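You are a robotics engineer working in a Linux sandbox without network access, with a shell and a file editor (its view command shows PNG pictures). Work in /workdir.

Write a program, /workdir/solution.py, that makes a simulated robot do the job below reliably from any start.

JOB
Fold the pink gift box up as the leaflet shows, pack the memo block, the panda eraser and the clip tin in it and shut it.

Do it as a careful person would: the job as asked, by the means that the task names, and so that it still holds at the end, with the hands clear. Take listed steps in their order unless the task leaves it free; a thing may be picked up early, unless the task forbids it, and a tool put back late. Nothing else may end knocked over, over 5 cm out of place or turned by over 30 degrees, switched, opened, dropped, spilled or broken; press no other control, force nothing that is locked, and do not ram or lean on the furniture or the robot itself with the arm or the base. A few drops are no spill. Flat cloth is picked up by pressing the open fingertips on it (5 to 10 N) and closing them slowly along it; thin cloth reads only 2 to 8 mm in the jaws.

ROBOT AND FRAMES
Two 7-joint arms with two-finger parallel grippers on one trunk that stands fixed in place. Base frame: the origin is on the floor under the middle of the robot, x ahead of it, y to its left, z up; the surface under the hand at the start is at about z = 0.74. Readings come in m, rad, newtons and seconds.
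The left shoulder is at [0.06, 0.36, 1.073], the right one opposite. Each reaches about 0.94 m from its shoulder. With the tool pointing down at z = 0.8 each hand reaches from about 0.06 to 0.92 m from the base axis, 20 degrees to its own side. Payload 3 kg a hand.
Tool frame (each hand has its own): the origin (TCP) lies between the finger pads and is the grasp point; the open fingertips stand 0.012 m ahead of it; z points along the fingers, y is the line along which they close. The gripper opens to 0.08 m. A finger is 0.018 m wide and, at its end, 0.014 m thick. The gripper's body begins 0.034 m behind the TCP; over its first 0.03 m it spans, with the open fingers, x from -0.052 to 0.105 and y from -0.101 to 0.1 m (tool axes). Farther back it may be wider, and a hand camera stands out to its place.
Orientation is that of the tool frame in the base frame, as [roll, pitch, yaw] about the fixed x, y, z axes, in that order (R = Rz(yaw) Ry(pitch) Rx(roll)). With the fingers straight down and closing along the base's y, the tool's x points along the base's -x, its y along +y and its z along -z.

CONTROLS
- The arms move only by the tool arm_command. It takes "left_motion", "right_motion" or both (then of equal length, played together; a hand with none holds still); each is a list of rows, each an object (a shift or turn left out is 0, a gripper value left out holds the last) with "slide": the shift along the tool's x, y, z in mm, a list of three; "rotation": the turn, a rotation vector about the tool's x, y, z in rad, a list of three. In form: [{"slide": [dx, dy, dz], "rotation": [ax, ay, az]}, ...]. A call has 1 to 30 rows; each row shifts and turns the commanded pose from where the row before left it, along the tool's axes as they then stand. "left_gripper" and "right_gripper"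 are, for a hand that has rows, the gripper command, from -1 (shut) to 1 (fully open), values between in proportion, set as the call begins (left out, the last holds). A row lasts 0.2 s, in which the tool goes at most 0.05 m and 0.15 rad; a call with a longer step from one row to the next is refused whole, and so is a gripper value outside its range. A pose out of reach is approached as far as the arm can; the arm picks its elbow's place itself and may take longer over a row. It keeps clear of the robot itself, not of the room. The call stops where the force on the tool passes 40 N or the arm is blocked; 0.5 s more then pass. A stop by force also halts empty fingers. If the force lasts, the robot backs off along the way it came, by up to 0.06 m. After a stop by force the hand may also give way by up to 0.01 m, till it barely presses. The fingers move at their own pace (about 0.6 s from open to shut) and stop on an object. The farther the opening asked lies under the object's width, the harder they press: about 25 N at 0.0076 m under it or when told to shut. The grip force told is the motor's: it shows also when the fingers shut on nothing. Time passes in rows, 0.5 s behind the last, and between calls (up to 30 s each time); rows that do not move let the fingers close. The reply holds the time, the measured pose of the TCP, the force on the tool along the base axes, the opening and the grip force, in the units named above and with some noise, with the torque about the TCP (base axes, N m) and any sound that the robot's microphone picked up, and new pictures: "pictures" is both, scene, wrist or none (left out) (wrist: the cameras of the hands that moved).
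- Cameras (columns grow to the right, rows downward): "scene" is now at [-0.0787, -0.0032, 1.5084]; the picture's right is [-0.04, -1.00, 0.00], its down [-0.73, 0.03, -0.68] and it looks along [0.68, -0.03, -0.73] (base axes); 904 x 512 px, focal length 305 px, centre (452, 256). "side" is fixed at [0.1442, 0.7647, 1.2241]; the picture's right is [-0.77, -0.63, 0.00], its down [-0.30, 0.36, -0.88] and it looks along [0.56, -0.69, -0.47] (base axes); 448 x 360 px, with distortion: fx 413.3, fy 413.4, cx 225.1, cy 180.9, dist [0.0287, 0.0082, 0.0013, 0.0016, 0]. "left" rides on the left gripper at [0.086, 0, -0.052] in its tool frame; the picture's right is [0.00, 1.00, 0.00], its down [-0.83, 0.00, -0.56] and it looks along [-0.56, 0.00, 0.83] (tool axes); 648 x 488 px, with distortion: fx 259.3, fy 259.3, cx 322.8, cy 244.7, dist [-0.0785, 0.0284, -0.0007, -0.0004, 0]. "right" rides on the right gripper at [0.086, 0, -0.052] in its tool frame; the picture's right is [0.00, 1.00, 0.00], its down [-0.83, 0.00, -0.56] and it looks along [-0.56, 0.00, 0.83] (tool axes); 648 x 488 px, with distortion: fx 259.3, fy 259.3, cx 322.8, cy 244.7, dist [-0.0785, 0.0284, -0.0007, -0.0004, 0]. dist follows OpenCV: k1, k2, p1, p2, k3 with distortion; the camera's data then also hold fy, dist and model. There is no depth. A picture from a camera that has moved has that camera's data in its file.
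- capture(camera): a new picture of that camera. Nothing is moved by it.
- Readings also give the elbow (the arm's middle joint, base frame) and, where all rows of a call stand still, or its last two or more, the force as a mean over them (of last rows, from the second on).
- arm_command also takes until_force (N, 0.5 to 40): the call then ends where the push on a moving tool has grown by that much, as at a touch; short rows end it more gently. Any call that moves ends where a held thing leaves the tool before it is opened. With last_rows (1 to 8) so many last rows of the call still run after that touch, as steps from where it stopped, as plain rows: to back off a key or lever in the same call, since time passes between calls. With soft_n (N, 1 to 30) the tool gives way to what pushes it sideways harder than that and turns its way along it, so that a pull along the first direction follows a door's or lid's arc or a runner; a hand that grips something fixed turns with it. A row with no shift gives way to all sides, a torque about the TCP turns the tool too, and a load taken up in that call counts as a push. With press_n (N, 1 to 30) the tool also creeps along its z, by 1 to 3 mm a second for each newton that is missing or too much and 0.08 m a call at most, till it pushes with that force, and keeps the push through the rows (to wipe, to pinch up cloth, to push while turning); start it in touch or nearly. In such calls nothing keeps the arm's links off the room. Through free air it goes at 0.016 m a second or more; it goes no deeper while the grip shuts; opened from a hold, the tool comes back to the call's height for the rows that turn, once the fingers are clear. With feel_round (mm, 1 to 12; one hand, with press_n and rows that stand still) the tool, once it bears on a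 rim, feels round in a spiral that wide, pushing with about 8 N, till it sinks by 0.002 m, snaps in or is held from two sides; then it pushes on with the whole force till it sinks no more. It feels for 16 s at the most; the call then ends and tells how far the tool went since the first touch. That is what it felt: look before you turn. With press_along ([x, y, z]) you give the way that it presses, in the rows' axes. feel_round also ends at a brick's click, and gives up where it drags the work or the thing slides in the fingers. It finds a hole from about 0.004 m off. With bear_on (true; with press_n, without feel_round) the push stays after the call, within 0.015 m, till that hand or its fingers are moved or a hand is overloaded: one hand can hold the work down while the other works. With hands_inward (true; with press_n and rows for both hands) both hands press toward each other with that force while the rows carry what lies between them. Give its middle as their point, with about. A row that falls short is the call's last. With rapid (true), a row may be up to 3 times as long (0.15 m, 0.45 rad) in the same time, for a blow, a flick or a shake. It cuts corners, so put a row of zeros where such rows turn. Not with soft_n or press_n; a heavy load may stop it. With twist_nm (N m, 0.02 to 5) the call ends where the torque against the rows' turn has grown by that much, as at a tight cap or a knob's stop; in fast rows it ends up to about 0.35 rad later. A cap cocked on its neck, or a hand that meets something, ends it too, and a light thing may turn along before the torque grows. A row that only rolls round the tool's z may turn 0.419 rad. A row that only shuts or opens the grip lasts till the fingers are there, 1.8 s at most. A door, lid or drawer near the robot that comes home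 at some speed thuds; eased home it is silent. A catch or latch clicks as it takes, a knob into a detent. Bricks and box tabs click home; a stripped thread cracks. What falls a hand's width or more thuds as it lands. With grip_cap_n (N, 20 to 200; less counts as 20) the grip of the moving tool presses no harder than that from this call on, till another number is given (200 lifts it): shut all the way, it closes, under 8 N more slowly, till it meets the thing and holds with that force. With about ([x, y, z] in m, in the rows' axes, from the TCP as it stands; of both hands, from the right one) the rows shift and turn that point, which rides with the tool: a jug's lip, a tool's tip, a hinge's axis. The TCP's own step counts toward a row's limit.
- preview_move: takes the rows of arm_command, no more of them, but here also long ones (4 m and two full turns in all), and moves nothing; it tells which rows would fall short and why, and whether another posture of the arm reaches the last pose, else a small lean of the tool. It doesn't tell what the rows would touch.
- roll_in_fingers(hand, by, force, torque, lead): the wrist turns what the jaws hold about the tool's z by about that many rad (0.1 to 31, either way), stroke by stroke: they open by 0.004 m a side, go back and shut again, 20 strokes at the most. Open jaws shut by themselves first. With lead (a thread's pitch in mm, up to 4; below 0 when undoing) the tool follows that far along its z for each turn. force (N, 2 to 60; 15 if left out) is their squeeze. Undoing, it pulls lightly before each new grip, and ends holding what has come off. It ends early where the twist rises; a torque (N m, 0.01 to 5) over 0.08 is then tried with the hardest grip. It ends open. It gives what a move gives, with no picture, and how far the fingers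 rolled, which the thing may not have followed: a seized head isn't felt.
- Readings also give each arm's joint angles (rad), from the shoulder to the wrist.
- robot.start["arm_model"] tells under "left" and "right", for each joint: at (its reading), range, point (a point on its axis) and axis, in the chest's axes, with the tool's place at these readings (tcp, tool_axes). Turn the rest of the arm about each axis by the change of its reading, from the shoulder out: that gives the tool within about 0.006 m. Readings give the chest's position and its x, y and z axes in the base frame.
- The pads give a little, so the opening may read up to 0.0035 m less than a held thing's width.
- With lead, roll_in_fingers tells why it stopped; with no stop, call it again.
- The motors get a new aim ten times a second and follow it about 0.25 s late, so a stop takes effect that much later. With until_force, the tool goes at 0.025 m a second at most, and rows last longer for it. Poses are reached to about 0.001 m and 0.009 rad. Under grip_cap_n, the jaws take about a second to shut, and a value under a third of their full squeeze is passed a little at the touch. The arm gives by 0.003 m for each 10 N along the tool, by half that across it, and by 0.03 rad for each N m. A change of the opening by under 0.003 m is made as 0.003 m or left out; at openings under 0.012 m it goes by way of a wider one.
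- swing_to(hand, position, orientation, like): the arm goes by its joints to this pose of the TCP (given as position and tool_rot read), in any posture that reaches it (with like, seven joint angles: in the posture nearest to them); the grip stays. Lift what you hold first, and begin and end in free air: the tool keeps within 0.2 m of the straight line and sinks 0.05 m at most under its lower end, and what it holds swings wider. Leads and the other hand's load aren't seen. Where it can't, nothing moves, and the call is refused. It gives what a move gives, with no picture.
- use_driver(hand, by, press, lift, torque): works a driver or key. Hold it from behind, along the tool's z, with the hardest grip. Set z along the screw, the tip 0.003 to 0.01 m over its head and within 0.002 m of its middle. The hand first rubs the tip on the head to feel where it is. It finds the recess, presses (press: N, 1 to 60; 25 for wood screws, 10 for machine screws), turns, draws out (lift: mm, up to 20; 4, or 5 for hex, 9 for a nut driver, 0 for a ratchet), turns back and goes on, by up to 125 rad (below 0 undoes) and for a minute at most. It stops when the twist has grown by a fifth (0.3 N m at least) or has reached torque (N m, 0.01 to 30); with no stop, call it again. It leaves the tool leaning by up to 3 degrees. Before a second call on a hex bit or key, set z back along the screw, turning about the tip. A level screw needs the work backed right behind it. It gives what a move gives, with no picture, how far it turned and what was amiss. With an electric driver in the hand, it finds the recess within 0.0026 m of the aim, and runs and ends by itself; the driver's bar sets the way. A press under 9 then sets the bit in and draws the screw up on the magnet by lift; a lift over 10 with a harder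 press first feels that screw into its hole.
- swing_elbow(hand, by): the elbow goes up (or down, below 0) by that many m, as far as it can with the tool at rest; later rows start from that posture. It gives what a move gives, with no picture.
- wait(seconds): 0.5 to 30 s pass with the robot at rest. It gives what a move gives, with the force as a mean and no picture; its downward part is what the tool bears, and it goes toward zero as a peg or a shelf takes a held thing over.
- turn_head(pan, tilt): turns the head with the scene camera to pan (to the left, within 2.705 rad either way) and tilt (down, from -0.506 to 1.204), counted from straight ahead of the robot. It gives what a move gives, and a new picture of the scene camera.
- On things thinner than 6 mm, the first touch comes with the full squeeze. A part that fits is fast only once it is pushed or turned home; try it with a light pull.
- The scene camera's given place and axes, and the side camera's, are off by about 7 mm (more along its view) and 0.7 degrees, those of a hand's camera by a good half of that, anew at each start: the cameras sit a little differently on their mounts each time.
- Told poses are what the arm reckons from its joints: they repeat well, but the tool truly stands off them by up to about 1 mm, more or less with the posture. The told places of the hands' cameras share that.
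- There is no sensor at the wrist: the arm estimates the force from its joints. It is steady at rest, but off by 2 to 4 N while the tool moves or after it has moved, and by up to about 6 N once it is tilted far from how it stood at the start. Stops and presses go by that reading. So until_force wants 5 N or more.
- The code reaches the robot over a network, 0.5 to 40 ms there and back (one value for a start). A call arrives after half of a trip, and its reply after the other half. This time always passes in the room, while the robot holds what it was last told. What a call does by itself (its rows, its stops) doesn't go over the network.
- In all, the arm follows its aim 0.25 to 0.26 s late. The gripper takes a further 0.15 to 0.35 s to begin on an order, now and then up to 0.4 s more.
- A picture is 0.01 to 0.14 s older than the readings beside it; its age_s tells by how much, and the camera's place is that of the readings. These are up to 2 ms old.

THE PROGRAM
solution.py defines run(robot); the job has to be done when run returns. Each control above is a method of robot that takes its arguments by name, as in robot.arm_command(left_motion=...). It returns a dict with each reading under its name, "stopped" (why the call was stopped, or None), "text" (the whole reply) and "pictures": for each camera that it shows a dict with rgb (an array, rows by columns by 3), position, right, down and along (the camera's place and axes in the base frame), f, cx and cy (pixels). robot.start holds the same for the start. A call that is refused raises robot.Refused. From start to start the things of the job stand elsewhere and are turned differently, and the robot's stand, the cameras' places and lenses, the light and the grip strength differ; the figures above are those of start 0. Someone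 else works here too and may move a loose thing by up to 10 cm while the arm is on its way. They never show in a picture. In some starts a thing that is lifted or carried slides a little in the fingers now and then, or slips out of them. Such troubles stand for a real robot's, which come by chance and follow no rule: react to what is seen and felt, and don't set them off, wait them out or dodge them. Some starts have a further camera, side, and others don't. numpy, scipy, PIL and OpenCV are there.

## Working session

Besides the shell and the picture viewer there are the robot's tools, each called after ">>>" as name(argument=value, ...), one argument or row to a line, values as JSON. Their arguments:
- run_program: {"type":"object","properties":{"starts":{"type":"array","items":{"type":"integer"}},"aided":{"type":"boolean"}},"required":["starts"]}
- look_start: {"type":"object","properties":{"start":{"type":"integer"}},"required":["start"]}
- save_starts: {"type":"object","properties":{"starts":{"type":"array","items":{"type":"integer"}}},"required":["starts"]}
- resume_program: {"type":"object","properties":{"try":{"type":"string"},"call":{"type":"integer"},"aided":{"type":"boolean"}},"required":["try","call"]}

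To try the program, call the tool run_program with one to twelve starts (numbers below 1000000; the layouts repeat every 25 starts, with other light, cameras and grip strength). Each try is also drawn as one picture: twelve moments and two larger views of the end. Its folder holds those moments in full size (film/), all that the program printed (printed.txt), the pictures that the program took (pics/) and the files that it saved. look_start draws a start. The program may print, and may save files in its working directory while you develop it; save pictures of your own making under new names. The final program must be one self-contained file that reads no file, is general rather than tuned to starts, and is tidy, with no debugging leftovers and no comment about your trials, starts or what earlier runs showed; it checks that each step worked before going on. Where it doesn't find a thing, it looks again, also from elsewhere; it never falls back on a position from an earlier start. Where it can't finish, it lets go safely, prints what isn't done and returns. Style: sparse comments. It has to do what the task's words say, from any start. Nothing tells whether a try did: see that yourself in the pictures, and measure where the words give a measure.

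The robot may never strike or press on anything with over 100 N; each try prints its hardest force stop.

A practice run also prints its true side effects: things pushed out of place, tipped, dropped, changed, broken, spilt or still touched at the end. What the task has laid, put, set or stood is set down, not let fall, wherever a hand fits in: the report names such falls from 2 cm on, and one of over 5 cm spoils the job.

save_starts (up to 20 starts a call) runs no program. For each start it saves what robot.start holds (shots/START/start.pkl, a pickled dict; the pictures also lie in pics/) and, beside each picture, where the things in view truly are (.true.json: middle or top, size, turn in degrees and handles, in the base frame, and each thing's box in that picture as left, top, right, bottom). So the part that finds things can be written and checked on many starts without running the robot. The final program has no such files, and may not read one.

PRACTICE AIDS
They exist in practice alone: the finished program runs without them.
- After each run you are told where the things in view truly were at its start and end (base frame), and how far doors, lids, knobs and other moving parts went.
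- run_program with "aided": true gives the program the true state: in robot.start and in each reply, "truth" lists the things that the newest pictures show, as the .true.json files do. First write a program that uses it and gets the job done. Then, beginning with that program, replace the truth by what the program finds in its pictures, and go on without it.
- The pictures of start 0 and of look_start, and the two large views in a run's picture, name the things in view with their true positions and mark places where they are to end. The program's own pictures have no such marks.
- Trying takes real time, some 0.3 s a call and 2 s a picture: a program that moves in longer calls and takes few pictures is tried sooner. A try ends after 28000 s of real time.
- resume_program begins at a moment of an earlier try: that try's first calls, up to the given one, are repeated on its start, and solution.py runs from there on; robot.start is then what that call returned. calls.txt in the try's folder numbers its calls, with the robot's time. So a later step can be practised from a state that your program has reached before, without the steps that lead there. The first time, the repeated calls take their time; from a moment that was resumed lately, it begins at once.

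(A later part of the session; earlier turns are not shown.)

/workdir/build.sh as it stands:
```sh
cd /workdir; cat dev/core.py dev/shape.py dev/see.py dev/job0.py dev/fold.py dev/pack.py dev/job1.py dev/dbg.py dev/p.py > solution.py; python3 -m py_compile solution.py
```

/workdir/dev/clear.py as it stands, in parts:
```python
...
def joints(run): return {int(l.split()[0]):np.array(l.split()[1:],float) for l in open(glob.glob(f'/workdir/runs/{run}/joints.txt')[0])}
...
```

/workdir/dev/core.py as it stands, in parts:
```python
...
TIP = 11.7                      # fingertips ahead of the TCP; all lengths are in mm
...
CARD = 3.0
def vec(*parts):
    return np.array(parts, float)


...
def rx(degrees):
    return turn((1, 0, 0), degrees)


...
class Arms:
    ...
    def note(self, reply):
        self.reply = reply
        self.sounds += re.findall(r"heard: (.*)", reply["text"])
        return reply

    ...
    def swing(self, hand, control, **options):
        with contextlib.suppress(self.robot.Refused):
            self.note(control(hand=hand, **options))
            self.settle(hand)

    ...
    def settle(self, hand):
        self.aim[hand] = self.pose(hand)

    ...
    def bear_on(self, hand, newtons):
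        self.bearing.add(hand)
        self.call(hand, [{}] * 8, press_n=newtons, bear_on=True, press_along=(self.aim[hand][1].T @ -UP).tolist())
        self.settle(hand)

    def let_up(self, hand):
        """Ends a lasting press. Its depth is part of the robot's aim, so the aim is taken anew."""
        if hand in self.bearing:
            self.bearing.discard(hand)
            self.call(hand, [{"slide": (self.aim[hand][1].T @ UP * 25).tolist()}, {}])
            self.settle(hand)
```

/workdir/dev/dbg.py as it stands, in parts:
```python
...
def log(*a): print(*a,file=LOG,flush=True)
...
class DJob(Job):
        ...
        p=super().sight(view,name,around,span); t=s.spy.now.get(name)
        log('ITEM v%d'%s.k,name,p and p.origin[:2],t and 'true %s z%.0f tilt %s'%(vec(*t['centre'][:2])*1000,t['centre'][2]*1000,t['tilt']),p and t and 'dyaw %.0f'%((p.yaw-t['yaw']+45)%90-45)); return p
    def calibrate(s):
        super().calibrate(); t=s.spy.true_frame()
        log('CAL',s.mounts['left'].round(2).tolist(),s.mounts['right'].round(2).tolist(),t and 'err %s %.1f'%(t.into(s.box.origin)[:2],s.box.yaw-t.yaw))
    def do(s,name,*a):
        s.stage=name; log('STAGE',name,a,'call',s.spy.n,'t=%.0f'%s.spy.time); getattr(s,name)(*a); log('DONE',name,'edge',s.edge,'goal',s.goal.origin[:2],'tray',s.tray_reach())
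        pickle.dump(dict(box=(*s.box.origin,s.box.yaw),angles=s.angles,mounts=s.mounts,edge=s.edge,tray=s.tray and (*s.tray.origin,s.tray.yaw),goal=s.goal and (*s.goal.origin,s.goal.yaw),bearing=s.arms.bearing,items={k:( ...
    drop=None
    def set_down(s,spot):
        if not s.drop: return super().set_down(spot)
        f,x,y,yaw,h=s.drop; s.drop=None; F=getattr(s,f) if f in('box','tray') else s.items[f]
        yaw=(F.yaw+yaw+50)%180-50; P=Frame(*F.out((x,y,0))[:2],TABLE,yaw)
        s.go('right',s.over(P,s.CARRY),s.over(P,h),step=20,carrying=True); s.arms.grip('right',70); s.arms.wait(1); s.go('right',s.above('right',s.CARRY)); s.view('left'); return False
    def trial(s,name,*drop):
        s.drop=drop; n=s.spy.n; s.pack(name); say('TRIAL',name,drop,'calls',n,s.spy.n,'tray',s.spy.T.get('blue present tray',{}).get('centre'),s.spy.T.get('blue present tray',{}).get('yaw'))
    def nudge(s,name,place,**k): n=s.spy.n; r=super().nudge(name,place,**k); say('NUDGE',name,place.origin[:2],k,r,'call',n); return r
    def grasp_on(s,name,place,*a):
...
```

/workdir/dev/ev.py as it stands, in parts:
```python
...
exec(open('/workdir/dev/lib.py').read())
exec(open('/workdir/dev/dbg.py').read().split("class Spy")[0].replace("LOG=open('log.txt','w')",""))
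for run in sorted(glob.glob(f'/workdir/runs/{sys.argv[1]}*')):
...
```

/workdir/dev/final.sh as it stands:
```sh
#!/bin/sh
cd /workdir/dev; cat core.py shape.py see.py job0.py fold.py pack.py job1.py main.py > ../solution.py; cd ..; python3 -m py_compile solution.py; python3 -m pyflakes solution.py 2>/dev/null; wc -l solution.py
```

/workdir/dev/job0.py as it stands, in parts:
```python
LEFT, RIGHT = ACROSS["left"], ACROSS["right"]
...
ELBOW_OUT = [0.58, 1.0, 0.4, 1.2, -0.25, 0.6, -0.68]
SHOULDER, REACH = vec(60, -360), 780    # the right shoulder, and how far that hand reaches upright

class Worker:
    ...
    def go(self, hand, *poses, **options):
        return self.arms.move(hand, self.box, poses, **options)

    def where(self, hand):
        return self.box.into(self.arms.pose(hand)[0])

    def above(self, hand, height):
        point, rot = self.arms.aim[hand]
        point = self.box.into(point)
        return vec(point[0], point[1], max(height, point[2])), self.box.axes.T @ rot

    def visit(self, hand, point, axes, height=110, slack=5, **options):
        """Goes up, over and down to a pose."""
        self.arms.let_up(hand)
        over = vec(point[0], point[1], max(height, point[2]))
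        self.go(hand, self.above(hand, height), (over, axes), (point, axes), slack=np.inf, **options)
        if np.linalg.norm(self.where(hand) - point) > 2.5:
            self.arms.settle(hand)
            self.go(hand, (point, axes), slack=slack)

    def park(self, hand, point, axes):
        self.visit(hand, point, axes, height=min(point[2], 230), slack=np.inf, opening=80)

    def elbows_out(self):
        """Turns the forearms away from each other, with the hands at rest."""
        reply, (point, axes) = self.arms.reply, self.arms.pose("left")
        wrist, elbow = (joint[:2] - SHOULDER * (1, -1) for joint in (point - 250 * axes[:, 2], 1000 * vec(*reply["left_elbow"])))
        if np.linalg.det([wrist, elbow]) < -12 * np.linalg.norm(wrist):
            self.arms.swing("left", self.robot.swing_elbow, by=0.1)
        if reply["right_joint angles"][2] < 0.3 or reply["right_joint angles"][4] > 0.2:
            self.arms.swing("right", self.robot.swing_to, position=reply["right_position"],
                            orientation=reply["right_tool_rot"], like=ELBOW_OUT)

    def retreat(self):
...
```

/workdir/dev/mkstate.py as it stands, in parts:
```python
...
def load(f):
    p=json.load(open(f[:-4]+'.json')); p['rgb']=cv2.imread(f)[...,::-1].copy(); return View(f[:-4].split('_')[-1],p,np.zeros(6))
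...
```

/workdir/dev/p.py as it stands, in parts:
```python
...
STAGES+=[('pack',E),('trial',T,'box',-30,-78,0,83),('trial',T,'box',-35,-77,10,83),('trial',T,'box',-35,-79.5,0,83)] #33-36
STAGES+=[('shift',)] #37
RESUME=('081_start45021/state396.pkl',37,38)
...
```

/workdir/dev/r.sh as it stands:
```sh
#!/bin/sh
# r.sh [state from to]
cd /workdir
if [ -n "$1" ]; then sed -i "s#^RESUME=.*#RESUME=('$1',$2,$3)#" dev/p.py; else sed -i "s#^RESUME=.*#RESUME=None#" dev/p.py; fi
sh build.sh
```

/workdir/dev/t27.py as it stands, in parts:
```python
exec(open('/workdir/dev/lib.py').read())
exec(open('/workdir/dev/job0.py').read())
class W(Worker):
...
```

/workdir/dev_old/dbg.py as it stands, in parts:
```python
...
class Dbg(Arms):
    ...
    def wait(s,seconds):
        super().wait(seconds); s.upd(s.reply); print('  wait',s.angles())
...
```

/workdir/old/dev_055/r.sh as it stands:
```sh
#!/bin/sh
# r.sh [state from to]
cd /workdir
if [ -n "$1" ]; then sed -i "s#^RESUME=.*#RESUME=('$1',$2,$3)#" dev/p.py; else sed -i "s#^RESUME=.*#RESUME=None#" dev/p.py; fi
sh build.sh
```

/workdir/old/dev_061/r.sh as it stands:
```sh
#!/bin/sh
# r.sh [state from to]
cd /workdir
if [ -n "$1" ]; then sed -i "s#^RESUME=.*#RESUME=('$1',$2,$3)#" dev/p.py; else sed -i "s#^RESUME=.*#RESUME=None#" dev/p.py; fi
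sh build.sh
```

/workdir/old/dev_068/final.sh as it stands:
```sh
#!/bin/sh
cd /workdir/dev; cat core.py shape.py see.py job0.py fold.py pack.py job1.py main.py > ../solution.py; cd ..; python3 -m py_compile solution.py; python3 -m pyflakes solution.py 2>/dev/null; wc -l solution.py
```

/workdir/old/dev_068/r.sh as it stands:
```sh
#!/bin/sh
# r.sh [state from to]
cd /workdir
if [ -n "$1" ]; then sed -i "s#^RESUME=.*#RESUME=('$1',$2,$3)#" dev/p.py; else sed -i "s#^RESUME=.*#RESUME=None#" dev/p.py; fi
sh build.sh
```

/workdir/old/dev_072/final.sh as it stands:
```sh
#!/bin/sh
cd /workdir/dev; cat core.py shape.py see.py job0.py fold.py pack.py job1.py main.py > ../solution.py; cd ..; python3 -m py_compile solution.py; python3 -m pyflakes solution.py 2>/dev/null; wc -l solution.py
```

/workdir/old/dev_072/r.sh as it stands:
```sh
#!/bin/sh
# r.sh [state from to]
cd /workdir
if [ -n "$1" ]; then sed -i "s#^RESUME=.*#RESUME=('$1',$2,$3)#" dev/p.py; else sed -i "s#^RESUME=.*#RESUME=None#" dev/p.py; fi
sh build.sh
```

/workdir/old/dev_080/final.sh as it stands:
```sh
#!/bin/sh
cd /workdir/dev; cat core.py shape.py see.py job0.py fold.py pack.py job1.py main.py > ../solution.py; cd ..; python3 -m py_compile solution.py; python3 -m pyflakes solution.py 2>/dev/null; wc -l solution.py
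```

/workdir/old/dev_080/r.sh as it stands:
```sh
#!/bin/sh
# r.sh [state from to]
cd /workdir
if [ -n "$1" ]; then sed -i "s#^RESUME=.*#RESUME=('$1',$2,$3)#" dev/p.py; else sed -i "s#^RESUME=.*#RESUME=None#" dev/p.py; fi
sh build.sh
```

```bash
cd /workdir; python3 - <<'E'
s=open('dev/dbg.py').read()
if 'def nap' not in s:
    s=s.replace("    drop=None\n","    def nap(s,t): _t.sleep(t)\n    drop=None\n",1)
open('dev/dbg.py','w').write(s)
s=open('dev/p.py').read()
s=s.replace("STAGES+=[('shift',)] #37","STAGES+=[('nap',2.4),('shift',)] #37")
open('dev/p.py','w').write(s)
E
sh dev/r.sh 081_start45021/state396.pkl 37 39; python3 - <<'E'
import pickle,glob
d=pickle.load(open(glob.glob('/workdir/shots/*/start.pkl')[0],'rb'))
for j in d['arm_model']['right'] if isinstance(d['arm_model']['right'],list) else [d['arm_model']['right']]: print(str(j)[:1500])
E
python3 - <<'E'
import glob,numpy as np
for f in sorted(glob.glob('/workdir/runs/0[67]*/joints.txt')):
    try: a=np.loadtxt(f,ndmin=2)
    except Exception: continue
    if len(a)>150: print(f.split('/')[-2],len(a),'min elbow L %.2f R %.2f'%(a[:,4].min(),a[:,11].min()),'at',int(a[a[:,11].argmin(),0]))
E
```

```text
{'at': [0.25499, -0.07226, 0.08988, 2.36318, 0.00768, 0.84544, 0.34243], 'range': [[-2.86234, 2.86234], [-1.72788, 1.72788], [-2.86234, 2.86234], [0.10472, 3.03687], [-2.86234, 2.86234], [-0.57596, 3.12414], [-3.64774, 2.07694]], 'point': [[0.06, -0.36, 0.0], [0.06, -0.36, 0.0], [0.0379, -0.3658, 0.3152], [0.1153, -0.3379, 0.3211], [0.4386, -0.2231, 0.1298], [0.4386, -0.2231, 0.1298], [0.5221, -0.1937, 0.0232]], 'axis': [[0.0, 0.0, 1.0], [-0.2523, 0.9676, 0.0], [-0.0699, -0.0182, 0.9974], [-0.338, 0.9411, -0.0065], [0.7088, 0.25, -0.6597], [-0.3333, 0.9428, -0.0008], [0.0049, 0.0009, -1.0]], 'slides': [False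, False, False, False, False, False, False], 'tcp': [0.5226, -0.1936, -0.0768], 'tool_axes': [[-1.0, 0.0026, -0.0049], [0.0026, 1.0, 0.0009], [0.0049, 0.0009, -1.0]]}
060_start63 437 min elbow L 1.67 R 0.82 at 16
060_start65 543 min elbow L 1.70 R 1.19 at 434
060_start67 538 min elbow L 1.71 R 1.21 at 438
060_start72 437 min elbow L 1.71 R 1.18 at 321
062_start72 154 min elbow L 1.75 R 1.16 at 386
063_start75 405 min elbow L 1.60 R 1.33 at 180
063_start77 464 min elbow L 1.58 R 0.91 at 423
063_start82 584 min elbow L 1.81 R 1.24 at 507
068_start79 496 min elbow L 1.73 R 1.17 at 408
068_start85 478 min elbow L 1.41 R 0.91 at 354
068_start87 513 min elbow L 1.36 R 0.45 at 21
068_start90 490 min elbow L 1.69 R 1.19 at 383
068_start94 534 min elbow L 1.73 R 1.19 at 440
068_start95 504 min elbow L 1.74 R 0.95 at 404
069_start101 493 min elbow L 1.38 R 0.47 at 354
069_start103 499 min elbow L 1.63 R 0.40 at 14
069_start105 457 min elbow L 1.69 R 1.22 at 372
069_start111 584 min elbow L 1.81 R 1.24 at 504
069_start117 544 min elbow L 1.70 R 1.16 at 454
069_start122 516 min elbow L 1.69 R 1.18 at 417
074_start300009 236 min elbow L 2.10 R 1.20 at 463
075_start300009 161 min elbow L 2.10 R 1.31 at 435
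078_start300009 349 min elbow L 2.10 R 0.91 at 748
```

>>> resume_program(
  try="081_start45021",
  call=396,
  aided=true,
)

```text
start 45021: the program ran to its end; ended at 822 s after 10 calls; force stops 0; side effects: none; picture: runs/083_start45021/film.png
truly, at the start (base frame, m): pink gift box middle [0.71, 0.21, 0.741], turned -13.0 degrees; memo block middle [0.741, -0.066, 0.753], turned 99.0 degrees; pink gift box inside top [0.71, 0.212, 0.743], turned -13.0 degrees; panda eraser middle [0.662, -0.074, 0.752], turned 90.0 degrees; clip tin middle [0.829, -0.057, 0.753], turned 96.0 degrees; pink gift box left side middle [0.596, 0.236, 0.741], turned to 0.0 degrees (shut 90.0, open 0.0); pink gift box left back ear middle [0.62, 0.339, 0.741], turned to 0.0 degrees (shut 90.0, open 0.0); pink gift box left front ear middle [0.573, 0.131, 0.741], turned to -0.0 degrees (shut 90.0, open 0.0); pink gift box back wall middle [0.733, 0.314, 0.741], turned to -0.0 degrees (shut 90.0, open 0.0); pink gift box left lid wing middle [0.653, 0.439, 0.741], turned to 0.0 degrees (shut 90.0, open 0.0); pink gift box front wall middle [0.686, 0.106, 0.741], turned to -0.0 degrees (shut 90.0, open 0.0); pink gift box wall top middle [0.68, 0.079, 0.741], turned to -0.0 degrees (shut 90.0, open 0.0); pink gift box lid middle [0.755, 0.412, 0.741], turned to 0.0 degrees (shut 90.0, open 0.0); pink gift box inner wall middle [0.674, 0.052, 0.741], turned to 0.0 degrees (shut 90.0, open 0.0); blue present tray middle [0.749, -0.065, 0.746], turned 6.0 degrees; pink gift box right side middle [0.823, 0.184, 0.741], turned to 0.0 degrees (shut 90.0, open 0.0)
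truly, at the end (base frame, m): pink gift box middle [0.599, 0.139, 0.741], turned 0.0 degrees; memo block middle [0.741, -0.066, 0.753], turned 99.0 degrees; pink gift box inside top [0.599, 0.14, 0.743], turned 0.0 degrees; panda eraser middle [0.662, -0.074, 0.752], turned 90.0 degrees; clip tin middle [0.829, -0.057, 0.753], turned 96.0 degrees; pink gift box wall top middle [0.599, 0.06, 0.791], turned to 81.2 degrees (shut 90.0, open 0.0); pink gift box lid flap middle [0.598, 0.432, 0.78], turned to 49.2 degrees (shut 90.0, open 0.0); pink gift box front wall middle [0.599, 0.057, 0.766], turned to 89.5 degrees (shut 90.0, open 0.0); pink gift box inner wall middle [0.599, 0.064, 0.767], turned to 97.9 degrees (shut 90.0, open 0.0); pink gift box left lid wing middle [0.511, 0.346, 0.773], turned to 87.7 degrees (shut 90.0, open 0.0); pink gift box lid middle [0.599, 0.345, 0.754], turned to 3.5 degrees (shut 90.0, open 0.0); pink gift box right lid wing middle [0.686, 0.346, 0.773], turned to 88.2 degrees (shut 90.0, open 0.0); pink gift box right side middle [0.691, 0.139, 0.766], turned to 88.8 degrees (shut 90.0, open 0.0); pink gift box left side middle [0.507, 0.138, 0.766], turned to 88.8 degrees (shut 90.0, open 0.0); blue present tray middle [0.749, -0.065, 0.746], turned 6.0 degrees; pink gift box back wall middle [0.599, 0.245, 0.743], turned to 3.5 degrees (shut 90.0, open 0.0)
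truly, parts that move: pink gift box left side turns from 90 (shut) to 0 (open) degrees: 0 at the start, 0 to 88.8 on the way, 88.8 at the end; pink gift box left back ear turns from 90 (shut) to 0 (open) degrees: 0 at the start, 0 to 90.9 on the way, 90.9 at the end; pink gift box left front ear turns from 90 (shut) to 0 (open) degrees: -0 at the start, -0 to -0 on the way, -0 at the end; pink gift box back wall turns from 90 (shut) to 0 (open) degrees: -0 at the start, -0 to 3.5 on the way, 3.5 at the end; pink gift box left lid wing turns from 90 (shut) to 0 (open) degrees: 0 at the start, 0 to 87.8 on the way, 87.7 at the end; pink gift box front wall turns from 90 (shut) to 0 (open) degrees: -0 at the start, -0 to 89.6 on the way, 89.5 at the end; pink gift box wall top turns from 90 (shut) to 0 (open) degrees: -0 at the start, -0 to 81.6 on the way, 81.2 at the end; pink gift box lid turns from 90 (shut) to 0 (open) degrees: 0 at the start, 0 to 3.5 on the way, 3.5 at the end
all done t=822
```

```bash
cd /workdir; python3 - <<'E'
s=open('dev/dbg.py').read()
if 'def overstretch' not in s:
    s=s.replace("    drop=None\n","""    def overstretch(s,q=0.15):
        s.arms.let_up('right'); s.go('right',s.above('right',70)); r=s.arms.reply
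        log('before',r['right_joint angles']); like=list(r['right_joint angles']); like[1]+=(like[3]-q)*0.55; like[3]=q
        try: r=s.arms.note(s.robot.swing_to(hand='right',position=r['right_position'],orientation=r['right_tool_rot'],like=like)); s.arms.settle('right'); log('after',r['right_joint angles'])
        except s.robot.Refused as e: log('refused',e)
    def reach_out(s):
        s.arms.let_up('right'); p,a=s.above('right',40); s.go('right',(p,a)); s.go('right',(p+vec(12,12,0),a),slack=np.inf,step=4); log('out',s.arms.reply['right_joint angles'])
    drop=None
""",1)
open('dev/dbg.py','w').write(s)
s=open('dev/p.py').read()
s=s.replace("STAGES+=[('nap',2.4),('shift',)] #37","STAGES+=[('reach_out',),('shift',),('overstretch',),('shift',)] #37")
open('dev/p.py','w').write(s)
E
sh dev/r.sh 081_start45021/state396.pkl 37 39
```

```text
(no output)
```

>>> resume_program(
  try="081_start45021",
  call=396,
  aided=true,
)

```text
start 45021: the program ran to its end; ended at 822 s after 12 calls; force stops 0; side effects: none; picture: runs/084_start45021/film.png
truly, at the start (base frame, m): pink gift box middle [0.71, 0.21, 0.741], turned -13.0 degrees; memo block middle [0.741, -0.066, 0.753], turned 99.0 degrees; pink gift box inside top [0.71, 0.212, 0.743], turned -13.0 degrees; panda eraser middle [0.662, -0.074, 0.752], turned 90.0 degrees; clip tin middle [0.829, -0.057, 0.753], turned 96.0 degrees; pink gift box left side middle [0.596, 0.236, 0.741], turned to 0.0 degrees (shut 90.0, open 0.0); pink gift box left back ear middle [0.62, 0.339, 0.741], turned to 0.0 degrees (shut 90.0, open 0.0); pink gift box left front ear middle [0.573, 0.131, 0.741], turned to -0.0 degrees (shut 90.0, open 0.0); pink gift box back wall middle [0.733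, 0.314, 0.741], turned to -0.0 degrees (shut 90.0, open 0.0); pink gift box left lid wing middle [0.653, 0.439, 0.741], turned to 0.0 degrees (shut 90.0, open 0.0); pink gift box front wall middle [0.686, 0.106, 0.741], turned to -0.0 degrees (shut 90.0, open 0.0); pink gift box wall top middle [0.68, 0.079, 0.741], turned to -0.0 degrees (shut 90.0, open 0.0); pink gift box lid middle [0.755, 0.412, 0.741], turned to 0.0 degrees (shut 90.0, open 0.0); pink gift box inner wall middle [0.674, 0.052, 0.741], turned to 0.0 degrees (shut 90.0, open 0.0); blue present tray middle [0.749, -0.065, 0.746], turned 6.0 degrees; pink gift box right side middle [0.823, 0.184, 0.741], turned to 0.0 degrees (shut 90.0, open 0.0)
truly, at the end (base frame, m): pink gift box middle [0.599, 0.137, 0.741], turned 0.0 degrees; memo block middle [0.741, -0.066, 0.753], turned 99.0 degrees; pink gift box inside top [0.599, 0.139, 0.743], turned 0.0 degrees; panda eraser middle [0.662, -0.074, 0.752], turned 90.0 degrees; clip tin middle [0.829, -0.057, 0.753], turned 96.0 degrees; pink gift box wall top middle [0.599, 0.059, 0.791], turned to 81.0 degrees (shut 90.0, open 0.0); pink gift box lid flap middle [0.6, 0.431, 0.777], turned to 49.1 degrees (shut 90.0, open 0.0); pink gift box front wall middle [0.599, 0.056, 0.766], turned to 89.5 degrees (shut 90.0, open 0.0); pink gift box inner wall middle [0.599, 0.063, 0.767], turned to 98.1 degrees (shut 90.0, open 0.0); pink gift box left lid wing middle [0.512, 0.345, 0.771], turned to 87.7 degrees (shut 90.0, open 0.0); pink gift box lid middle [0.6, 0.344, 0.752], turned to 3.2 degrees (shut 90.0, open 0.0); pink gift box right lid wing middle [0.687, 0.345, 0.771], turned to 88.1 degrees (shut 90.0, open 0.0); pink gift box left side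 middle [0.507, 0.138, 0.766], turned to 88.8 degrees (shut 90.0, open 0.0); pink gift box right side middle [0.691, 0.137, 0.766], turned to 88.8 degrees (shut 90.0, open 0.0); blue present tray middle [0.749, -0.065, 0.746], turned 6.0 degrees; pink gift box back wall middle [0.6, 0.244, 0.743], turned to 3.0 degrees (shut 90.0, open 0.0)
truly, parts that move: pink gift box left side turns from 90 (shut) to 0 (open) degrees: 0 at the start, 0 to 88.8 on the way, 88.8 at the end; pink gift box left back ear turns from 90 (shut) to 0 (open) degrees: 0 at the start, 0 to 90.9 on the way, 90.9 at the end; pink gift box left front ear turns from 90 (shut) to 0 (open) degrees: -0 at the start, -0 to -0 on the way, -0 at the end; pink gift box back wall turns from 90 (shut) to 0 (open) degrees: -0 at the start, -0 to 3 on the way, 3 at the end; pink gift box left lid wing turns from 90 (shut) to 0 (open) degrees: 0 at the start, 0 to 87.8 on the way, 87.7 at the end; pink gift box front wall turns from 90 (shut) to 0 (open) degrees: -0 at the start, -0 to 89.6 on the way, 89.5 at the end; pink gift box wall top turns from 90 (shut) to 0 (open) degrees: -0 at the start, -0 to 81.3 on the way, 81 at the end; pink gift box lid turns from 90 (shut) to 0 (open) degrees: 0 at the start, 0 to 3.2 on the way, 3.2 at the end
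all done t=822
```

```bash
cd /workdir/runs/$(ls /workdir/runs | tail -1); cut -c1-330 log.txt | head -40; cut -d' ' -f1,9- joints.txt | head -30
```

```text
STAGE reach_out () call 396 t=0
397 r [ -2.1 163.   21.8] e[-5.5 -4.   5.1]  F [ 0  1 -1] w30 |o2 [0 0 2] 0  l=3 bw=3 llw=88 rlw=88 lbe=91 rbe=91 lf=49 ls=89 rs=89 iw=98 wt=81 fw=90 block@[741 -66 753] t0 tin@[829 -57 753] t0 
398 r [ -1.9 163.5  40.8]   F [ 0  1 -2] w30 |o2 [0 0 1] 0   
399 r [  4.1 169.1  40. ] e[-5.8 -6.   0. ]  F [-1  0 -2] w30 |o2 [0 0 1] 0   right hand out of reach, approached as far as the arm can: row 4 (row 4: the arm is stretched; short by 0.006 m and 0.0 rad)
out [0.801, 1.445, 0.225, 0.538, -0.009, 0.929, -0.763]
DONE reach_out edge 497.0 goal [599. 137.] tray 8.782656263229612
STAGE shift () call 399 t=804
400 l [  0.3 279.7 199.6]   F [0 2 0] w80 |o2 [0 0 1] 0   
401 r [ -1.2 -77.6  75.7]   F [ 1  1 -1] w36 |o1 [0 0 1] 0   
402 r [ -1.  -78.7  40.8]   F [ 1  2 -1] w36 |o1 [0 0 1] 0   
403 r [ -1.  -78.7  40.7]   F [ 1  2 -1] w9/28N |o1 [1 0 2] -0  iw=99 
404 r [ -1.1 -78.3  40.5]   F [ 0  1 -2] w9/28N |o1 [0 0 2] 0   
405 r [ -1.1 -78.3  40.5]   F [ 0  1 -2] w36 |o1 [0 0 1] 0  iw=98 
406 r [  -0.3 -119.7  201.7] e[-0.3  0.3  1.7]  F [ 0  1 -2] w80 |o1 [0 0 1] 0   
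407 wait  
408 capture right  eraser@[662 -74 752] t0
FIT v1 right good 104 0.93 at [599.3 138.8] -0.4 doubt [0.5 0.2 0.2] err [0.1 1.4] -0.2 back=3(3.0) lid=3(3.2)
DONE shift edge 497.0 goal [599. 137.] tray 8.782656263229612
all done t=822
397 0.782 1.375 0.227 0.723 -0.005 0.817 -0.768
398 0.773 1.318 0.229 0.782 -0.007 0.815 -0.763
399 0.801 1.445 0.225 0.538 -0.009 0.929 -0.763
400 0.801 1.447 0.225 0.538 -0.009 0.929 -0.763
401 0.852 0.71 -0.187 1.735 0.188 0.719 0.562
402 0.838 0.778 -0.171 1.716 0.199 0.668 0.553
403 0.838 0.778 -0.171 1.717 0.199 0.667 0.552
404 0.813 0.822 -0.171 1.635 0.199 0.707 0.546
405 0.813 0.822 -0.173 1.635 0.199 0.707 0.546
406 0.588 0.464 0.028 1.765 -0.023 0.913 -0.944
407 0.588 0.466 0.028 1.765 -0.023 0.913 -0.944
```

```bash
cd /workdir; sh dev/r.sh 081_start45021/state396.pkl 39 41
```

```text
(no output)
```

>>> resume_program(
  try="081_start45021",
  call=396,
  aided=true,
)

```text
start 45021: the program ran to its end; ended at 822 s after 12 calls; force stops 0; side effects: none; picture: runs/085_start45021/film.png
truly, at the start (base frame, m): pink gift box middle [0.71, 0.21, 0.741], turned -13.0 degrees; memo block middle [0.741, -0.066, 0.753], turned 99.0 degrees; pink gift box inside top [0.71, 0.212, 0.743], turned -13.0 degrees; panda eraser middle [0.662, -0.074, 0.752], turned 90.0 degrees; clip tin middle [0.829, -0.057, 0.753], turned 96.0 degrees; pink gift box left side middle [0.596, 0.236, 0.741], turned to 0.0 degrees (shut 90.0, open 0.0); pink gift box left back ear middle [0.62, 0.339, 0.741], turned to 0.0 degrees (shut 90.0, open 0.0); pink gift box left front ear middle [0.573, 0.131, 0.741], turned to -0.0 degrees (shut 90.0, open 0.0); pink gift box back wall middle [0.733, 0.314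, 0.741], turned to -0.0 degrees (shut 90.0, open 0.0); pink gift box left lid wing middle [0.653, 0.439, 0.741], turned to 0.0 degrees (shut 90.0, open 0.0); pink gift box front wall middle [0.686, 0.106, 0.741], turned to -0.0 degrees (shut 90.0, open 0.0); pink gift box wall top middle [0.68, 0.079, 0.741], turned to -0.0 degrees (shut 90.0, open 0.0); pink gift box lid middle [0.755, 0.412, 0.741], turned to 0.0 degrees (shut 90.0, open 0.0); pink gift box inner wall middle [0.674, 0.052, 0.741], turned to 0.0 degrees (shut 90.0, open 0.0); blue present tray middle [0.749, -0.065, 0.746], turned 6.0 degrees; pink gift box right side middle [0.823, 0.184, 0.741], turned to 0.0 degrees (shut 90.0, open 0.0)
truly, at the end (base frame, m): pink gift box middle [0.599, 0.137, 0.741], turned 0.0 degrees; memo block middle [0.741, -0.066, 0.753], turned 99.0 degrees; pink gift box inside top [0.599, 0.139, 0.743], turned 0.0 degrees; panda eraser middle [0.662, -0.074, 0.752], turned 90.0 degrees; clip tin middle [0.829, -0.057, 0.753], turned 96.0 degrees; pink gift box wall top middle [0.599, 0.059, 0.791], turned to 80.9 degrees (shut 90.0, open 0.0); pink gift box lid flap middle [0.598, 0.431, 0.779], turned to 49.1 degrees (shut 90.0, open 0.0); pink gift box front wall middle [0.599, 0.055, 0.766], turned to 89.5 degrees (shut 90.0, open 0.0); pink gift box inner wall middle [0.599, 0.062, 0.767], turned to 98.1 degrees (shut 90.0, open 0.0); pink gift box left lid wing middle [0.511, 0.345, 0.772], turned to 87.7 degrees (shut 90.0, open 0.0); pink gift box lid middle [0.599, 0.344, 0.753], turned to 3.4 degrees (shut 90.0, open 0.0); pink gift box right lid wing middle [0.686, 0.345, 0.772], turned to 88.2 degrees (shut 90.0, open 0.0); pink gift box left side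 middle [0.507, 0.137, 0.766], turned to 88.8 degrees (shut 90.0, open 0.0); pink gift box right side middle [0.691, 0.137, 0.766], turned to 88.8 degrees (shut 90.0, open 0.0); blue present tray middle [0.749, -0.065, 0.746], turned 6.0 degrees; pink gift box back wall middle [0.599, 0.243, 0.743], turned to 3.2 degrees (shut 90.0, open 0.0)
truly, parts that move: pink gift box left side turns from 90 (shut) to 0 (open) degrees: 0 at the start, 0 to 88.8 on the way, 88.8 at the end; pink gift box left back ear turns from 90 (shut) to 0 (open) degrees: 0 at the start, 0 to 90.9 on the way, 90.9 at the end; pink gift box left front ear turns from 90 (shut) to 0 (open) degrees: -0 at the start, -0 to -0 on the way, -0 at the end; pink gift box back wall turns from 90 (shut) to 0 (open) degrees: -0 at the start, -0 to 3.2 on the way, 3.2 at the end; pink gift box left lid wing turns from 90 (shut) to 0 (open) degrees: 0 at the start, 0 to 87.8 on the way, 87.7 at the end; pink gift box front wall turns from 90 (shut) to 0 (open) degrees: -0 at the start, -0 to 89.6 on the way, 89.5 at the end; pink gift box wall top turns from 90 (shut) to 0 (open) degrees: -0 at the start, -0 to 81.2 on the way, 80.9 at the end; pink gift box lid turns from 90 (shut) to 0 (open) degrees: 0 at the start, 0 to 3.4 on the way, 3.4 at the end
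all done t=822
```

```bash
cd /workdir/runs/$(ls /workdir/runs | tail -1); cut -c1-330 log.txt | head -40; cut -d' ' -f1,9- joints.txt | head -20; sed -n 397,420p calls.txt | tr '\n' ';'
```

```text
STAGE overstretch () call 396 t=0
397 r [ -1.6 163.   22.3] e[-5.  -4.   5.6]  F [ 0  1 -1] w30 |o1 [0 0 2] 0  l=3 bw=3 llw=88 rlw=88 lbe=91 rbe=91 lf=49 ls=89 rs=89 iw=98 wt=81 fw=90 block@[741 -66 753] t0 tin@[829 -57 753] t0 
398 r [ -1.5 163.4  69. ]   F [ 1  1 -1] w30 |o1 [0 0 1] 0   
before [0.766, 1.246, 0.23, 0.84, -0.005, 0.829, -0.754]
399 swing_to  
after [1.031, 1.267, -0.326, 0.813, 0.644, 0.899, -0.965]
DONE overstretch edge 497.0 goal [599. 137.] tray 8.782656263229612
STAGE shift () call 399 t=804
400 l [  0.2 280.5 199.7]   F [0 1 0] w80 |o2 [0 0 1] 0   
401 r [ -0.7 -77.8  75.5]   F [ 0  0 -1] w36 |o1 [0 0 1] 0   
402 r [ -0.7 -78.5  41.4] e[-0.7 -0.3  1.7]  F [ 0  2 -1] w36 |o1 [0 0 1] 0   
403 r [ -0.7 -78.4  41.4] e[-0.7 -0.2  1.7]  F [-1  2 -1] w9/28N |o1 [0 0 2] 0  iw=99 
404 r [ -0.4 -79.3  40.9]   F [ 1  1 -1] w9/29N |o1 [ 0 -1  1] 0   
405 r [ -0.8 -78.3  40.9]   F [ 1  1 -2] w36 |o1 [0 0 1] 0  iw=98 
406 r [  -0.5 -119.8  200.9]   F [ 1  0 -2] w80 |o0 [0 0 1] 0   
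407 wait  
408 capture right  eraser@[662 -74 752] t0
FIT v1 right good 103 0.93 at [598.8 138.2] -0.3 doubt [0.5 0.2 0.2] err [-0.2  1. ] -0.3 back=3(3.2) lid=3(3.4)
DONE shift edge 497.0 goal [599. 137.] tray 8.782656263229612
all done t=822
397 0.782 1.379 0.225 0.714 -0.005 0.822 -0.768
398 0.766 1.246 0.23 0.84 -0.005 0.829 -0.754
399 1.031 1.267 -0.326 0.813 0.644 0.899 -0.965
400 1.031 1.267 -0.326 0.813 0.642 0.899 -0.963
401 1.307 0.881 -0.724 1.695 0.735 0.862 0.251
402 1.288 0.948 -0.696 1.674 0.784 0.826 0.227
403 1.288 0.946 -0.696 1.674 0.784 0.824 0.227
404 1.236 0.983 -0.689 1.597 0.775 0.855 0.234
405 1.237 0.983 -0.689 1.595 0.773 0.855 0.237
406 1.159 0.559 -0.628 1.751 0.384 0.962 -1.194
407 1.159 0.559 -0.63 1.751 0.384 0.962 -1.192
397 801.6 s arm_command;398 802.7 s arm_command;399 804.3 s swing_to;400 805.4 s arm_command;401 809.5 s arm_command;402 811.5 s arm_command;403 814.2 s arm_command;404 815.1 s arm_command;405 816.8 s arm_command;406 821.3 s arm_command;407 822.3 s wait;408 822.3 s capture;
```

```bash
cd /workdir; python3 - <<'E'
import json,numpy as np
S=np.array([60,-360,1073.])
a,b=np.hypot(316,82.5),np.hypot(384,82.5)
R=lambda q:np.sqrt(a*a+b*b+2*a*b*np.cos(q-0.467))
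print('reach straight %.1f, at the stop past straight %.1f, at 0.84: %.1f'%(R(.467),R(.105),R(.84)))
def dist(tcp,z):
    P=tcp-207*z; d=P-S; u=d-(d@z)*z; return np.linalg.norm(P-88*u/np.linalg.norm(u)-S)
for f in '459 470 480 490'.split():
    d=json.load(open(f'runs/081_start45021/pics/{f}_right.json')); al,dn=np.array(d['along']),np.array(d['down'])
    x=-0.5626*al-0.8267*dn; z=0.8267*al-0.5626*dn; tcp=1000*np.array(d['position'])-86*x+52*z
    print(f,tcp.round(1),'%.1f'%dist(tcp,z))
from scipy.spatial.transform import Rotation as Ro
for p,r,q in (([578.6,304.1,756.9],[-3.135,.328,-1.576],.463),([573.9,300.4,761.3],[-3.14,.316,-1.569],.707),([577.2,59.2,816.3],[-3.14,0,-3.133],1.737)):
    print('check q4=%.2f: %.1f vs %.1f'%(q,dist(np.array(p),Ro.from_euler('xyz',r).as_matrix()[:,2]),R(q)))
E
python3 - <<'E'
s=open('/workdir/dev/dbg.py').read()
if 'def provoke' not in s:
    s=s.replace("    drop=None\n","""    def provoke(s):
        A=s.arms; q=lambda:A.reply['right_joint angles'][3]; ax=rx(18)@RIGHT
        for k in range(9):
            A.let_up('right'); log('ELBOW after let_up',q())
            if q()<0.44: return
            s.go('right',(vec(2+k,165+k,TIP+CARD+14),ax),slack=np.inf,step=8); s.go('right',(vec(2+k,165+k,TIP+CARD),ax),slack=np.inf,step=3)
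            A.bear_on('right',26+2*(k%3)); A.wait(4); log('ELBOW pressing',q())
    drop=None
""",1)
open('/workdir/dev/dbg.py','w').write(s)
s=open('/workdir/dev/p.py').read()
s=s.replace("('overstretch',),('shift',)]","('provoke',),('shift',)]")
open('/workdir/dev/p.py','w').write(s)
E
sh dev/r.sh 081_start45021/state396.pkl 39 41
```

```text
reach straight 719.4, at the stop past straight 707.7, at 0.84: 707.0
459 [577.3 300.5 940. ] 707.7
470 [580.  294.  939.7] 707.4
480 [583.2 287.2 940.7] 708.1
490 [586.3 281.1 940.5] 708.6
check q4=0.46: 718.8 vs 719.4
check q4=0.71: 714.3 vs 714.2
check q4=1.74: 580.1 vs 580.5
```

```bash
cd /workdir; python3 - <<'E'
s=open('dev/job0.py').read()
old='''        self.go(hand, self.above(hand, height), (over, axes), (point, axes), slack=np.inf, **options)
        if np.linalg.norm(self.where(hand) - point) > 2.5:
'''
new='''        self.go(hand, self.above(hand, height), (over, axes), (point, axes), slack=np.inf, **options)
        if hand == "right" and self.arms.reply["right_joint angles"][3] < PAST_STRAIGHT:
            self.go(hand, self.above(hand, 110), slack=np.inf)
            self.right_elbow_out()
            self.go(hand, self.above(hand, height), (over, axes), (point, axes), slack=np.inf, **options)
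        if np.linalg.norm(self.where(hand) - point) > 2.5:
'''
assert old in s; s=s.replace(old,new)
old='''            self.arms.swing("right", self.robot.swing_to, position=reply["right_position"],
                            orientation=reply["right_tool_rot"], like=ELBOW_OUT)
'''
new='''            self.right_elbow_out()

    def right_elbow_out(self):
        self.arms.swing("right", self.robot.swing_to, position=self.arms.reply["right_position"],
                        orientation=self.arms.reply["right_tool_rot"], like=ELBOW_OUT)
'''
assert old in s; s=s.replace(old,new)
old='''SHOULDER, REACH ='''
new='''PAST_STRAIGHT = 0.3                     # an elbow angle under which rows can't draw the hand back
SHOULDER, REACH ='''
s=s.replace(old,new,1)
open('dev/job0.py','w').write(s)
E
sh dev/r.sh 081_start45021/state396.pkl 39 41
```

```text
(no output)
```

>>> resume_program(
  try="081_start45021",
  call=396,
  aided=true,
)

```text
start 45021: the program ran to its end; ended at 832 s after 18 calls; force stops 0; side effects: none; picture: runs/086_start45021/film.png
truly, at the start (base frame, m): pink gift box middle [0.71, 0.21, 0.741], turned -13.0 degrees; memo block middle [0.741, -0.066, 0.753], turned 99.0 degrees; pink gift box inside top [0.71, 0.212, 0.743], turned -13.0 degrees; panda eraser middle [0.662, -0.074, 0.752], turned 90.0 degrees; clip tin middle [0.829, -0.057, 0.753], turned 96.0 degrees; pink gift box left side middle [0.596, 0.236, 0.741], turned to 0.0 degrees (shut 90.0, open 0.0); pink gift box left back ear middle [0.62, 0.339, 0.741], turned to 0.0 degrees (shut 90.0, open 0.0); pink gift box left front ear middle [0.573, 0.131, 0.741], turned to -0.0 degrees (shut 90.0, open 0.0); pink gift box back wall middle [0.733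, 0.314, 0.741], turned to -0.0 degrees (shut 90.0, open 0.0); pink gift box left lid wing middle [0.653, 0.439, 0.741], turned to 0.0 degrees (shut 90.0, open 0.0); pink gift box front wall middle [0.686, 0.106, 0.741], turned to -0.0 degrees (shut 90.0, open 0.0); pink gift box wall top middle [0.68, 0.079, 0.741], turned to -0.0 degrees (shut 90.0, open 0.0); pink gift box lid middle [0.755, 0.412, 0.741], turned to 0.0 degrees (shut 90.0, open 0.0); pink gift box inner wall middle [0.674, 0.052, 0.741], turned to 0.0 degrees (shut 90.0, open 0.0); blue present tray middle [0.749, -0.065, 0.746], turned 6.0 degrees; pink gift box right side middle [0.823, 0.184, 0.741], turned to 0.0 degrees (shut 90.0, open 0.0)
truly, at the end (base frame, m): pink gift box middle [0.6, 0.137, 0.741], turned 0.0 degrees; memo block middle [0.741, -0.066, 0.753], turned 99.0 degrees; pink gift box inside top [0.6, 0.138, 0.743], turned 0.0 degrees; panda eraser middle [0.662, -0.074, 0.752], turned 90.0 degrees; clip tin middle [0.829, -0.057, 0.753], turned 96.0 degrees; pink gift box wall top middle [0.6, 0.058, 0.791], turned to 81.2 degrees (shut 90.0, open 0.0); pink gift box lid flap middle [0.599, 0.43, 0.782], turned to 49.1 degrees (shut 90.0, open 0.0); pink gift box front wall middle [0.6, 0.055, 0.766], turned to 89.5 degrees (shut 90.0, open 0.0); pink gift box inner wall middle [0.6, 0.062, 0.767], turned to 97.9 degrees (shut 90.0, open 0.0); pink gift box left lid wing middle [0.511, 0.343, 0.774], turned to 87.7 degrees (shut 90.0, open 0.0); pink gift box lid middle [0.599, 0.343, 0.755], turned to 3.6 degrees (shut 90.0, open 0.0); pink gift box right lid wing middle [0.687, 0.344, 0.774], turned to 88.1 degrees (shut 90.0, open 0.0); pink gift box left side middle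 [0.508, 0.136, 0.766], turned to 88.8 degrees (shut 90.0, open 0.0); pink gift box right side middle [0.692, 0.137, 0.766], turned to 88.8 degrees (shut 90.0, open 0.0); blue present tray middle [0.749, -0.065, 0.746], turned 6.0 degrees; pink gift box back wall middle [0.6, 0.243, 0.743], turned to 3.9 degrees (shut 90.0, open 0.0)
truly, parts that move: pink gift box left side turns from 90 (shut) to 0 (open) degrees: 0 at the start, 0 to 88.8 on the way, 88.8 at the end; pink gift box left back ear turns from 90 (shut) to 0 (open) degrees: 0 at the start, 0 to 90.9 on the way, 90.9 at the end; pink gift box left front ear turns from 90 (shut) to 0 (open) degrees: -0 at the start, -0 to -0 on the way, -0 at the end; pink gift box back wall turns from 90 (shut) to 0 (open) degrees: -0 at the start, -0 to 3.9 on the way, 3.9 at the end; pink gift box left lid wing turns from 90 (shut) to 0 (open) degrees: 0 at the start, 0 to 87.8 on the way, 87.7 at the end; pink gift box front wall turns from 90 (shut) to 0 (open) degrees: -0 at the start, -0 to 89.6 on the way, 89.5 at the end; pink gift box wall top turns from 90 (shut) to 0 (open) degrees: -0 at the start, -0 to 81.6 on the way, 81.2 at the end; pink gift box lid turns from 90 (shut) to 0 (open) degrees: 0 at the start, 0 to 3.6 on the way, 3.6 at the end
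all done t=832
```

```bash
cd /workdir/runs/$(ls /workdir/runs | tail -1); cut -c1-300 log.txt | grep -v "wait" | tail -50; cut -d' ' -f1,9- joints.txt | tail -16
```

```text
STAGE provoke () call 396 t=0
397 r [ -2.1 163.   21.8] e[-5.5 -4.   5.1]  F [ 0  1 -1] w30 |o2 [0 0 2] 0  l=3 bw=3 llw=88 rlw=88 lbe=91 rbe=91 lf=49 ls=89 rs=89 iw=98 wt=81 fw=90 block@[741 -66 753] t0 tin@[829 -57 753] t0 
ELBOW after let_up 0.723
398 r [  1.8 165.3  28.1]   F [-1  1 -3] w30 |o2 [0 0 1] 0   
399 r [  2. 165.  17.] e[ 0.  -0.   2.3]  F [2 2 1] w29 |o2 [ 0  0 10] 0 5 l=2 
400 r [  1.9 164.9  16.8] e[-0.1 -0.1  2.1]  F [-1 -1 12] w29 |o2 [ 0 -1 10] 0 5  right hand out of reach, approached as far as the arm can: row 2 (row 2: the arm is stretched; short by 0.0 m and 0.0 rad)
ELBOW pressing 0.363
402 r [  0.6 164.4  32.6] e[-1.3 -0.5 15.8]  F [ 0  0 -2] w30 |o1 [ 0 -1  1] 0  l=3 bw=4 
ELBOW after let_up 0.262
DONE provoke edge 497.0 goal [599. 137.] tray 8.782656263229612
STAGE shift () call 402 t=810
403 l [  0.2 279.5 199.8]   F [0 2 1] w80 |o2 [ 0 -1  1] 0   
404 r [  2.6 164.1 110. ] e[  2.6 242.3  35.3] ea91 F [ 0  2 -3] w36 |o2 [ 0 -1  1] 0   right hand out of reach, approached as far as the arm can: row 4 (row 4: joint 4 at its end (1 is at the shoulder); short by 0.017 m and 0.105 rad)
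405 r [  2.7 164.1 110.1]   F [ 0  2 -3] w36 |o2 [ 0 -1  1] 0   
406 swing_to  
407 r [  0.3 -78.3  75.1]   F [ 0  0 -1] w36 |o1 [ 0 -1  1] 0   
408 r [ -0.1 -78.9  39.8]   F [ 0  0 -2] w36 |o1 [ 0 -1  1] 0   
409 r [ -0.2 -78.9  39.8]   F [ 0  0 -2] w9/29N |o1 [0 0 2] 0  iw=99 
410 r [  0.6 -78.7  40.1]   F [-1  1 -2] w9/29N |o1 [1 0 2] 0   
411 r [  0.6 -78.8  40.1]   F [ 0  1 -2] w36 |o1 [1 0 1] 0  iw=98 
412 r [   0.9 -119.9  200.3]   F [ 0  2 -2] w80 |o1 [1 0 1] 0   
414 capture right  eraser@[662 -74 752] t0
FIT v1 right good 103 0.93 at [599.9 137.5] -0.1 doubt [0.4 0.2 0.2] err [0.1 0.9] -0.2 back=3(3.9) lid=3(3.6)
DONE shift edge 497.0 goal [599. 137.] tray 8.782656263229612
all done t=832
398 0.789 1.415 0.229 0.628 -0.007 0.874 -0.778
399 0.817 1.55 0.227 0.405 -0.007 0.962 -0.782
400 0.822 1.573 0.229 0.363 -0.005 0.974 -0.784
401 0.82 1.573 0.229 0.363 -0.005 0.974 -0.784
402 0.834 1.604 0.225 0.262 -0.009 1.051 -0.775
403 0.834 1.602 0.225 0.264 -0.009 1.051 -0.775
404 0.848 1.574 0.222 0.112 -0.009 1.229 -0.745
405 0.848 1.574 0.222 0.113 -0.009 1.229 -0.745
406 0.771 1.194 0.211 0.82 0.021 0.908 -0.752
407 0.876 0.716 -0.216 1.731 0.213 0.719 0.539
408 0.862 0.785 -0.199 1.714 0.225 0.668 0.532
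409 0.862 0.784 -0.197 1.714 0.225 0.667 0.532
410 0.855 0.831 -0.222 1.628 0.25 0.714 0.51
411 0.855 0.831 -0.222 1.628 0.25 0.712 0.51
412 0.637 0.471 -0.028 1.758 0.009 0.916 -0.965
413 0.637 0.471 -0.03 1.758 0.009 0.916 -0.963
```

```bash
cd /workdir; sh dev/final.sh; diff old/final_080.py solution.py; cp solution.py old/final_087.py; grep -nE "open\(|pickle|truth|log\(" solution.py
```

```text
1492 solution.py
550a551
> PAST_STRAIGHT = 0.3                     # an elbow angle under which rows can't draw the hand back
578a580,583
>         if hand == "right" and self.arms.reply["right_joint angles"][3] < PAST_STRAIGHT:
>             self.go(hand, self.above(hand, 110), slack=np.inf)
>             self.right_elbow_out()
>             self.go(hand, self.above(hand, height), (over, axes), (point, axes), slack=np.inf, **options)
593,594c598,602
<             self.arms.swing("right", self.robot.swing_to, position=reply["right_position"],
<                             orientation=reply["right_tool_rot"], like=ELBOW_OUT)
---
>             self.right_elbow_out()
> 
>     def right_elbow_out(self):
>         self.arms.swing("right", self.robot.swing_to, position=self.arms.reply["right_position"],
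>                         orientation=self.arms.reply["right_tool_rot"], like=ELBOW_OUT)
289:        pinkness = np.log(rgb) @ PINK
294:        self.warm, self.cool, self.light = np.log(red / green), np.log(blue / green), np.log(green)
295:        self.redness, self.pinkness = red - green, np.log(rgb) @ PINK - 0.17
```

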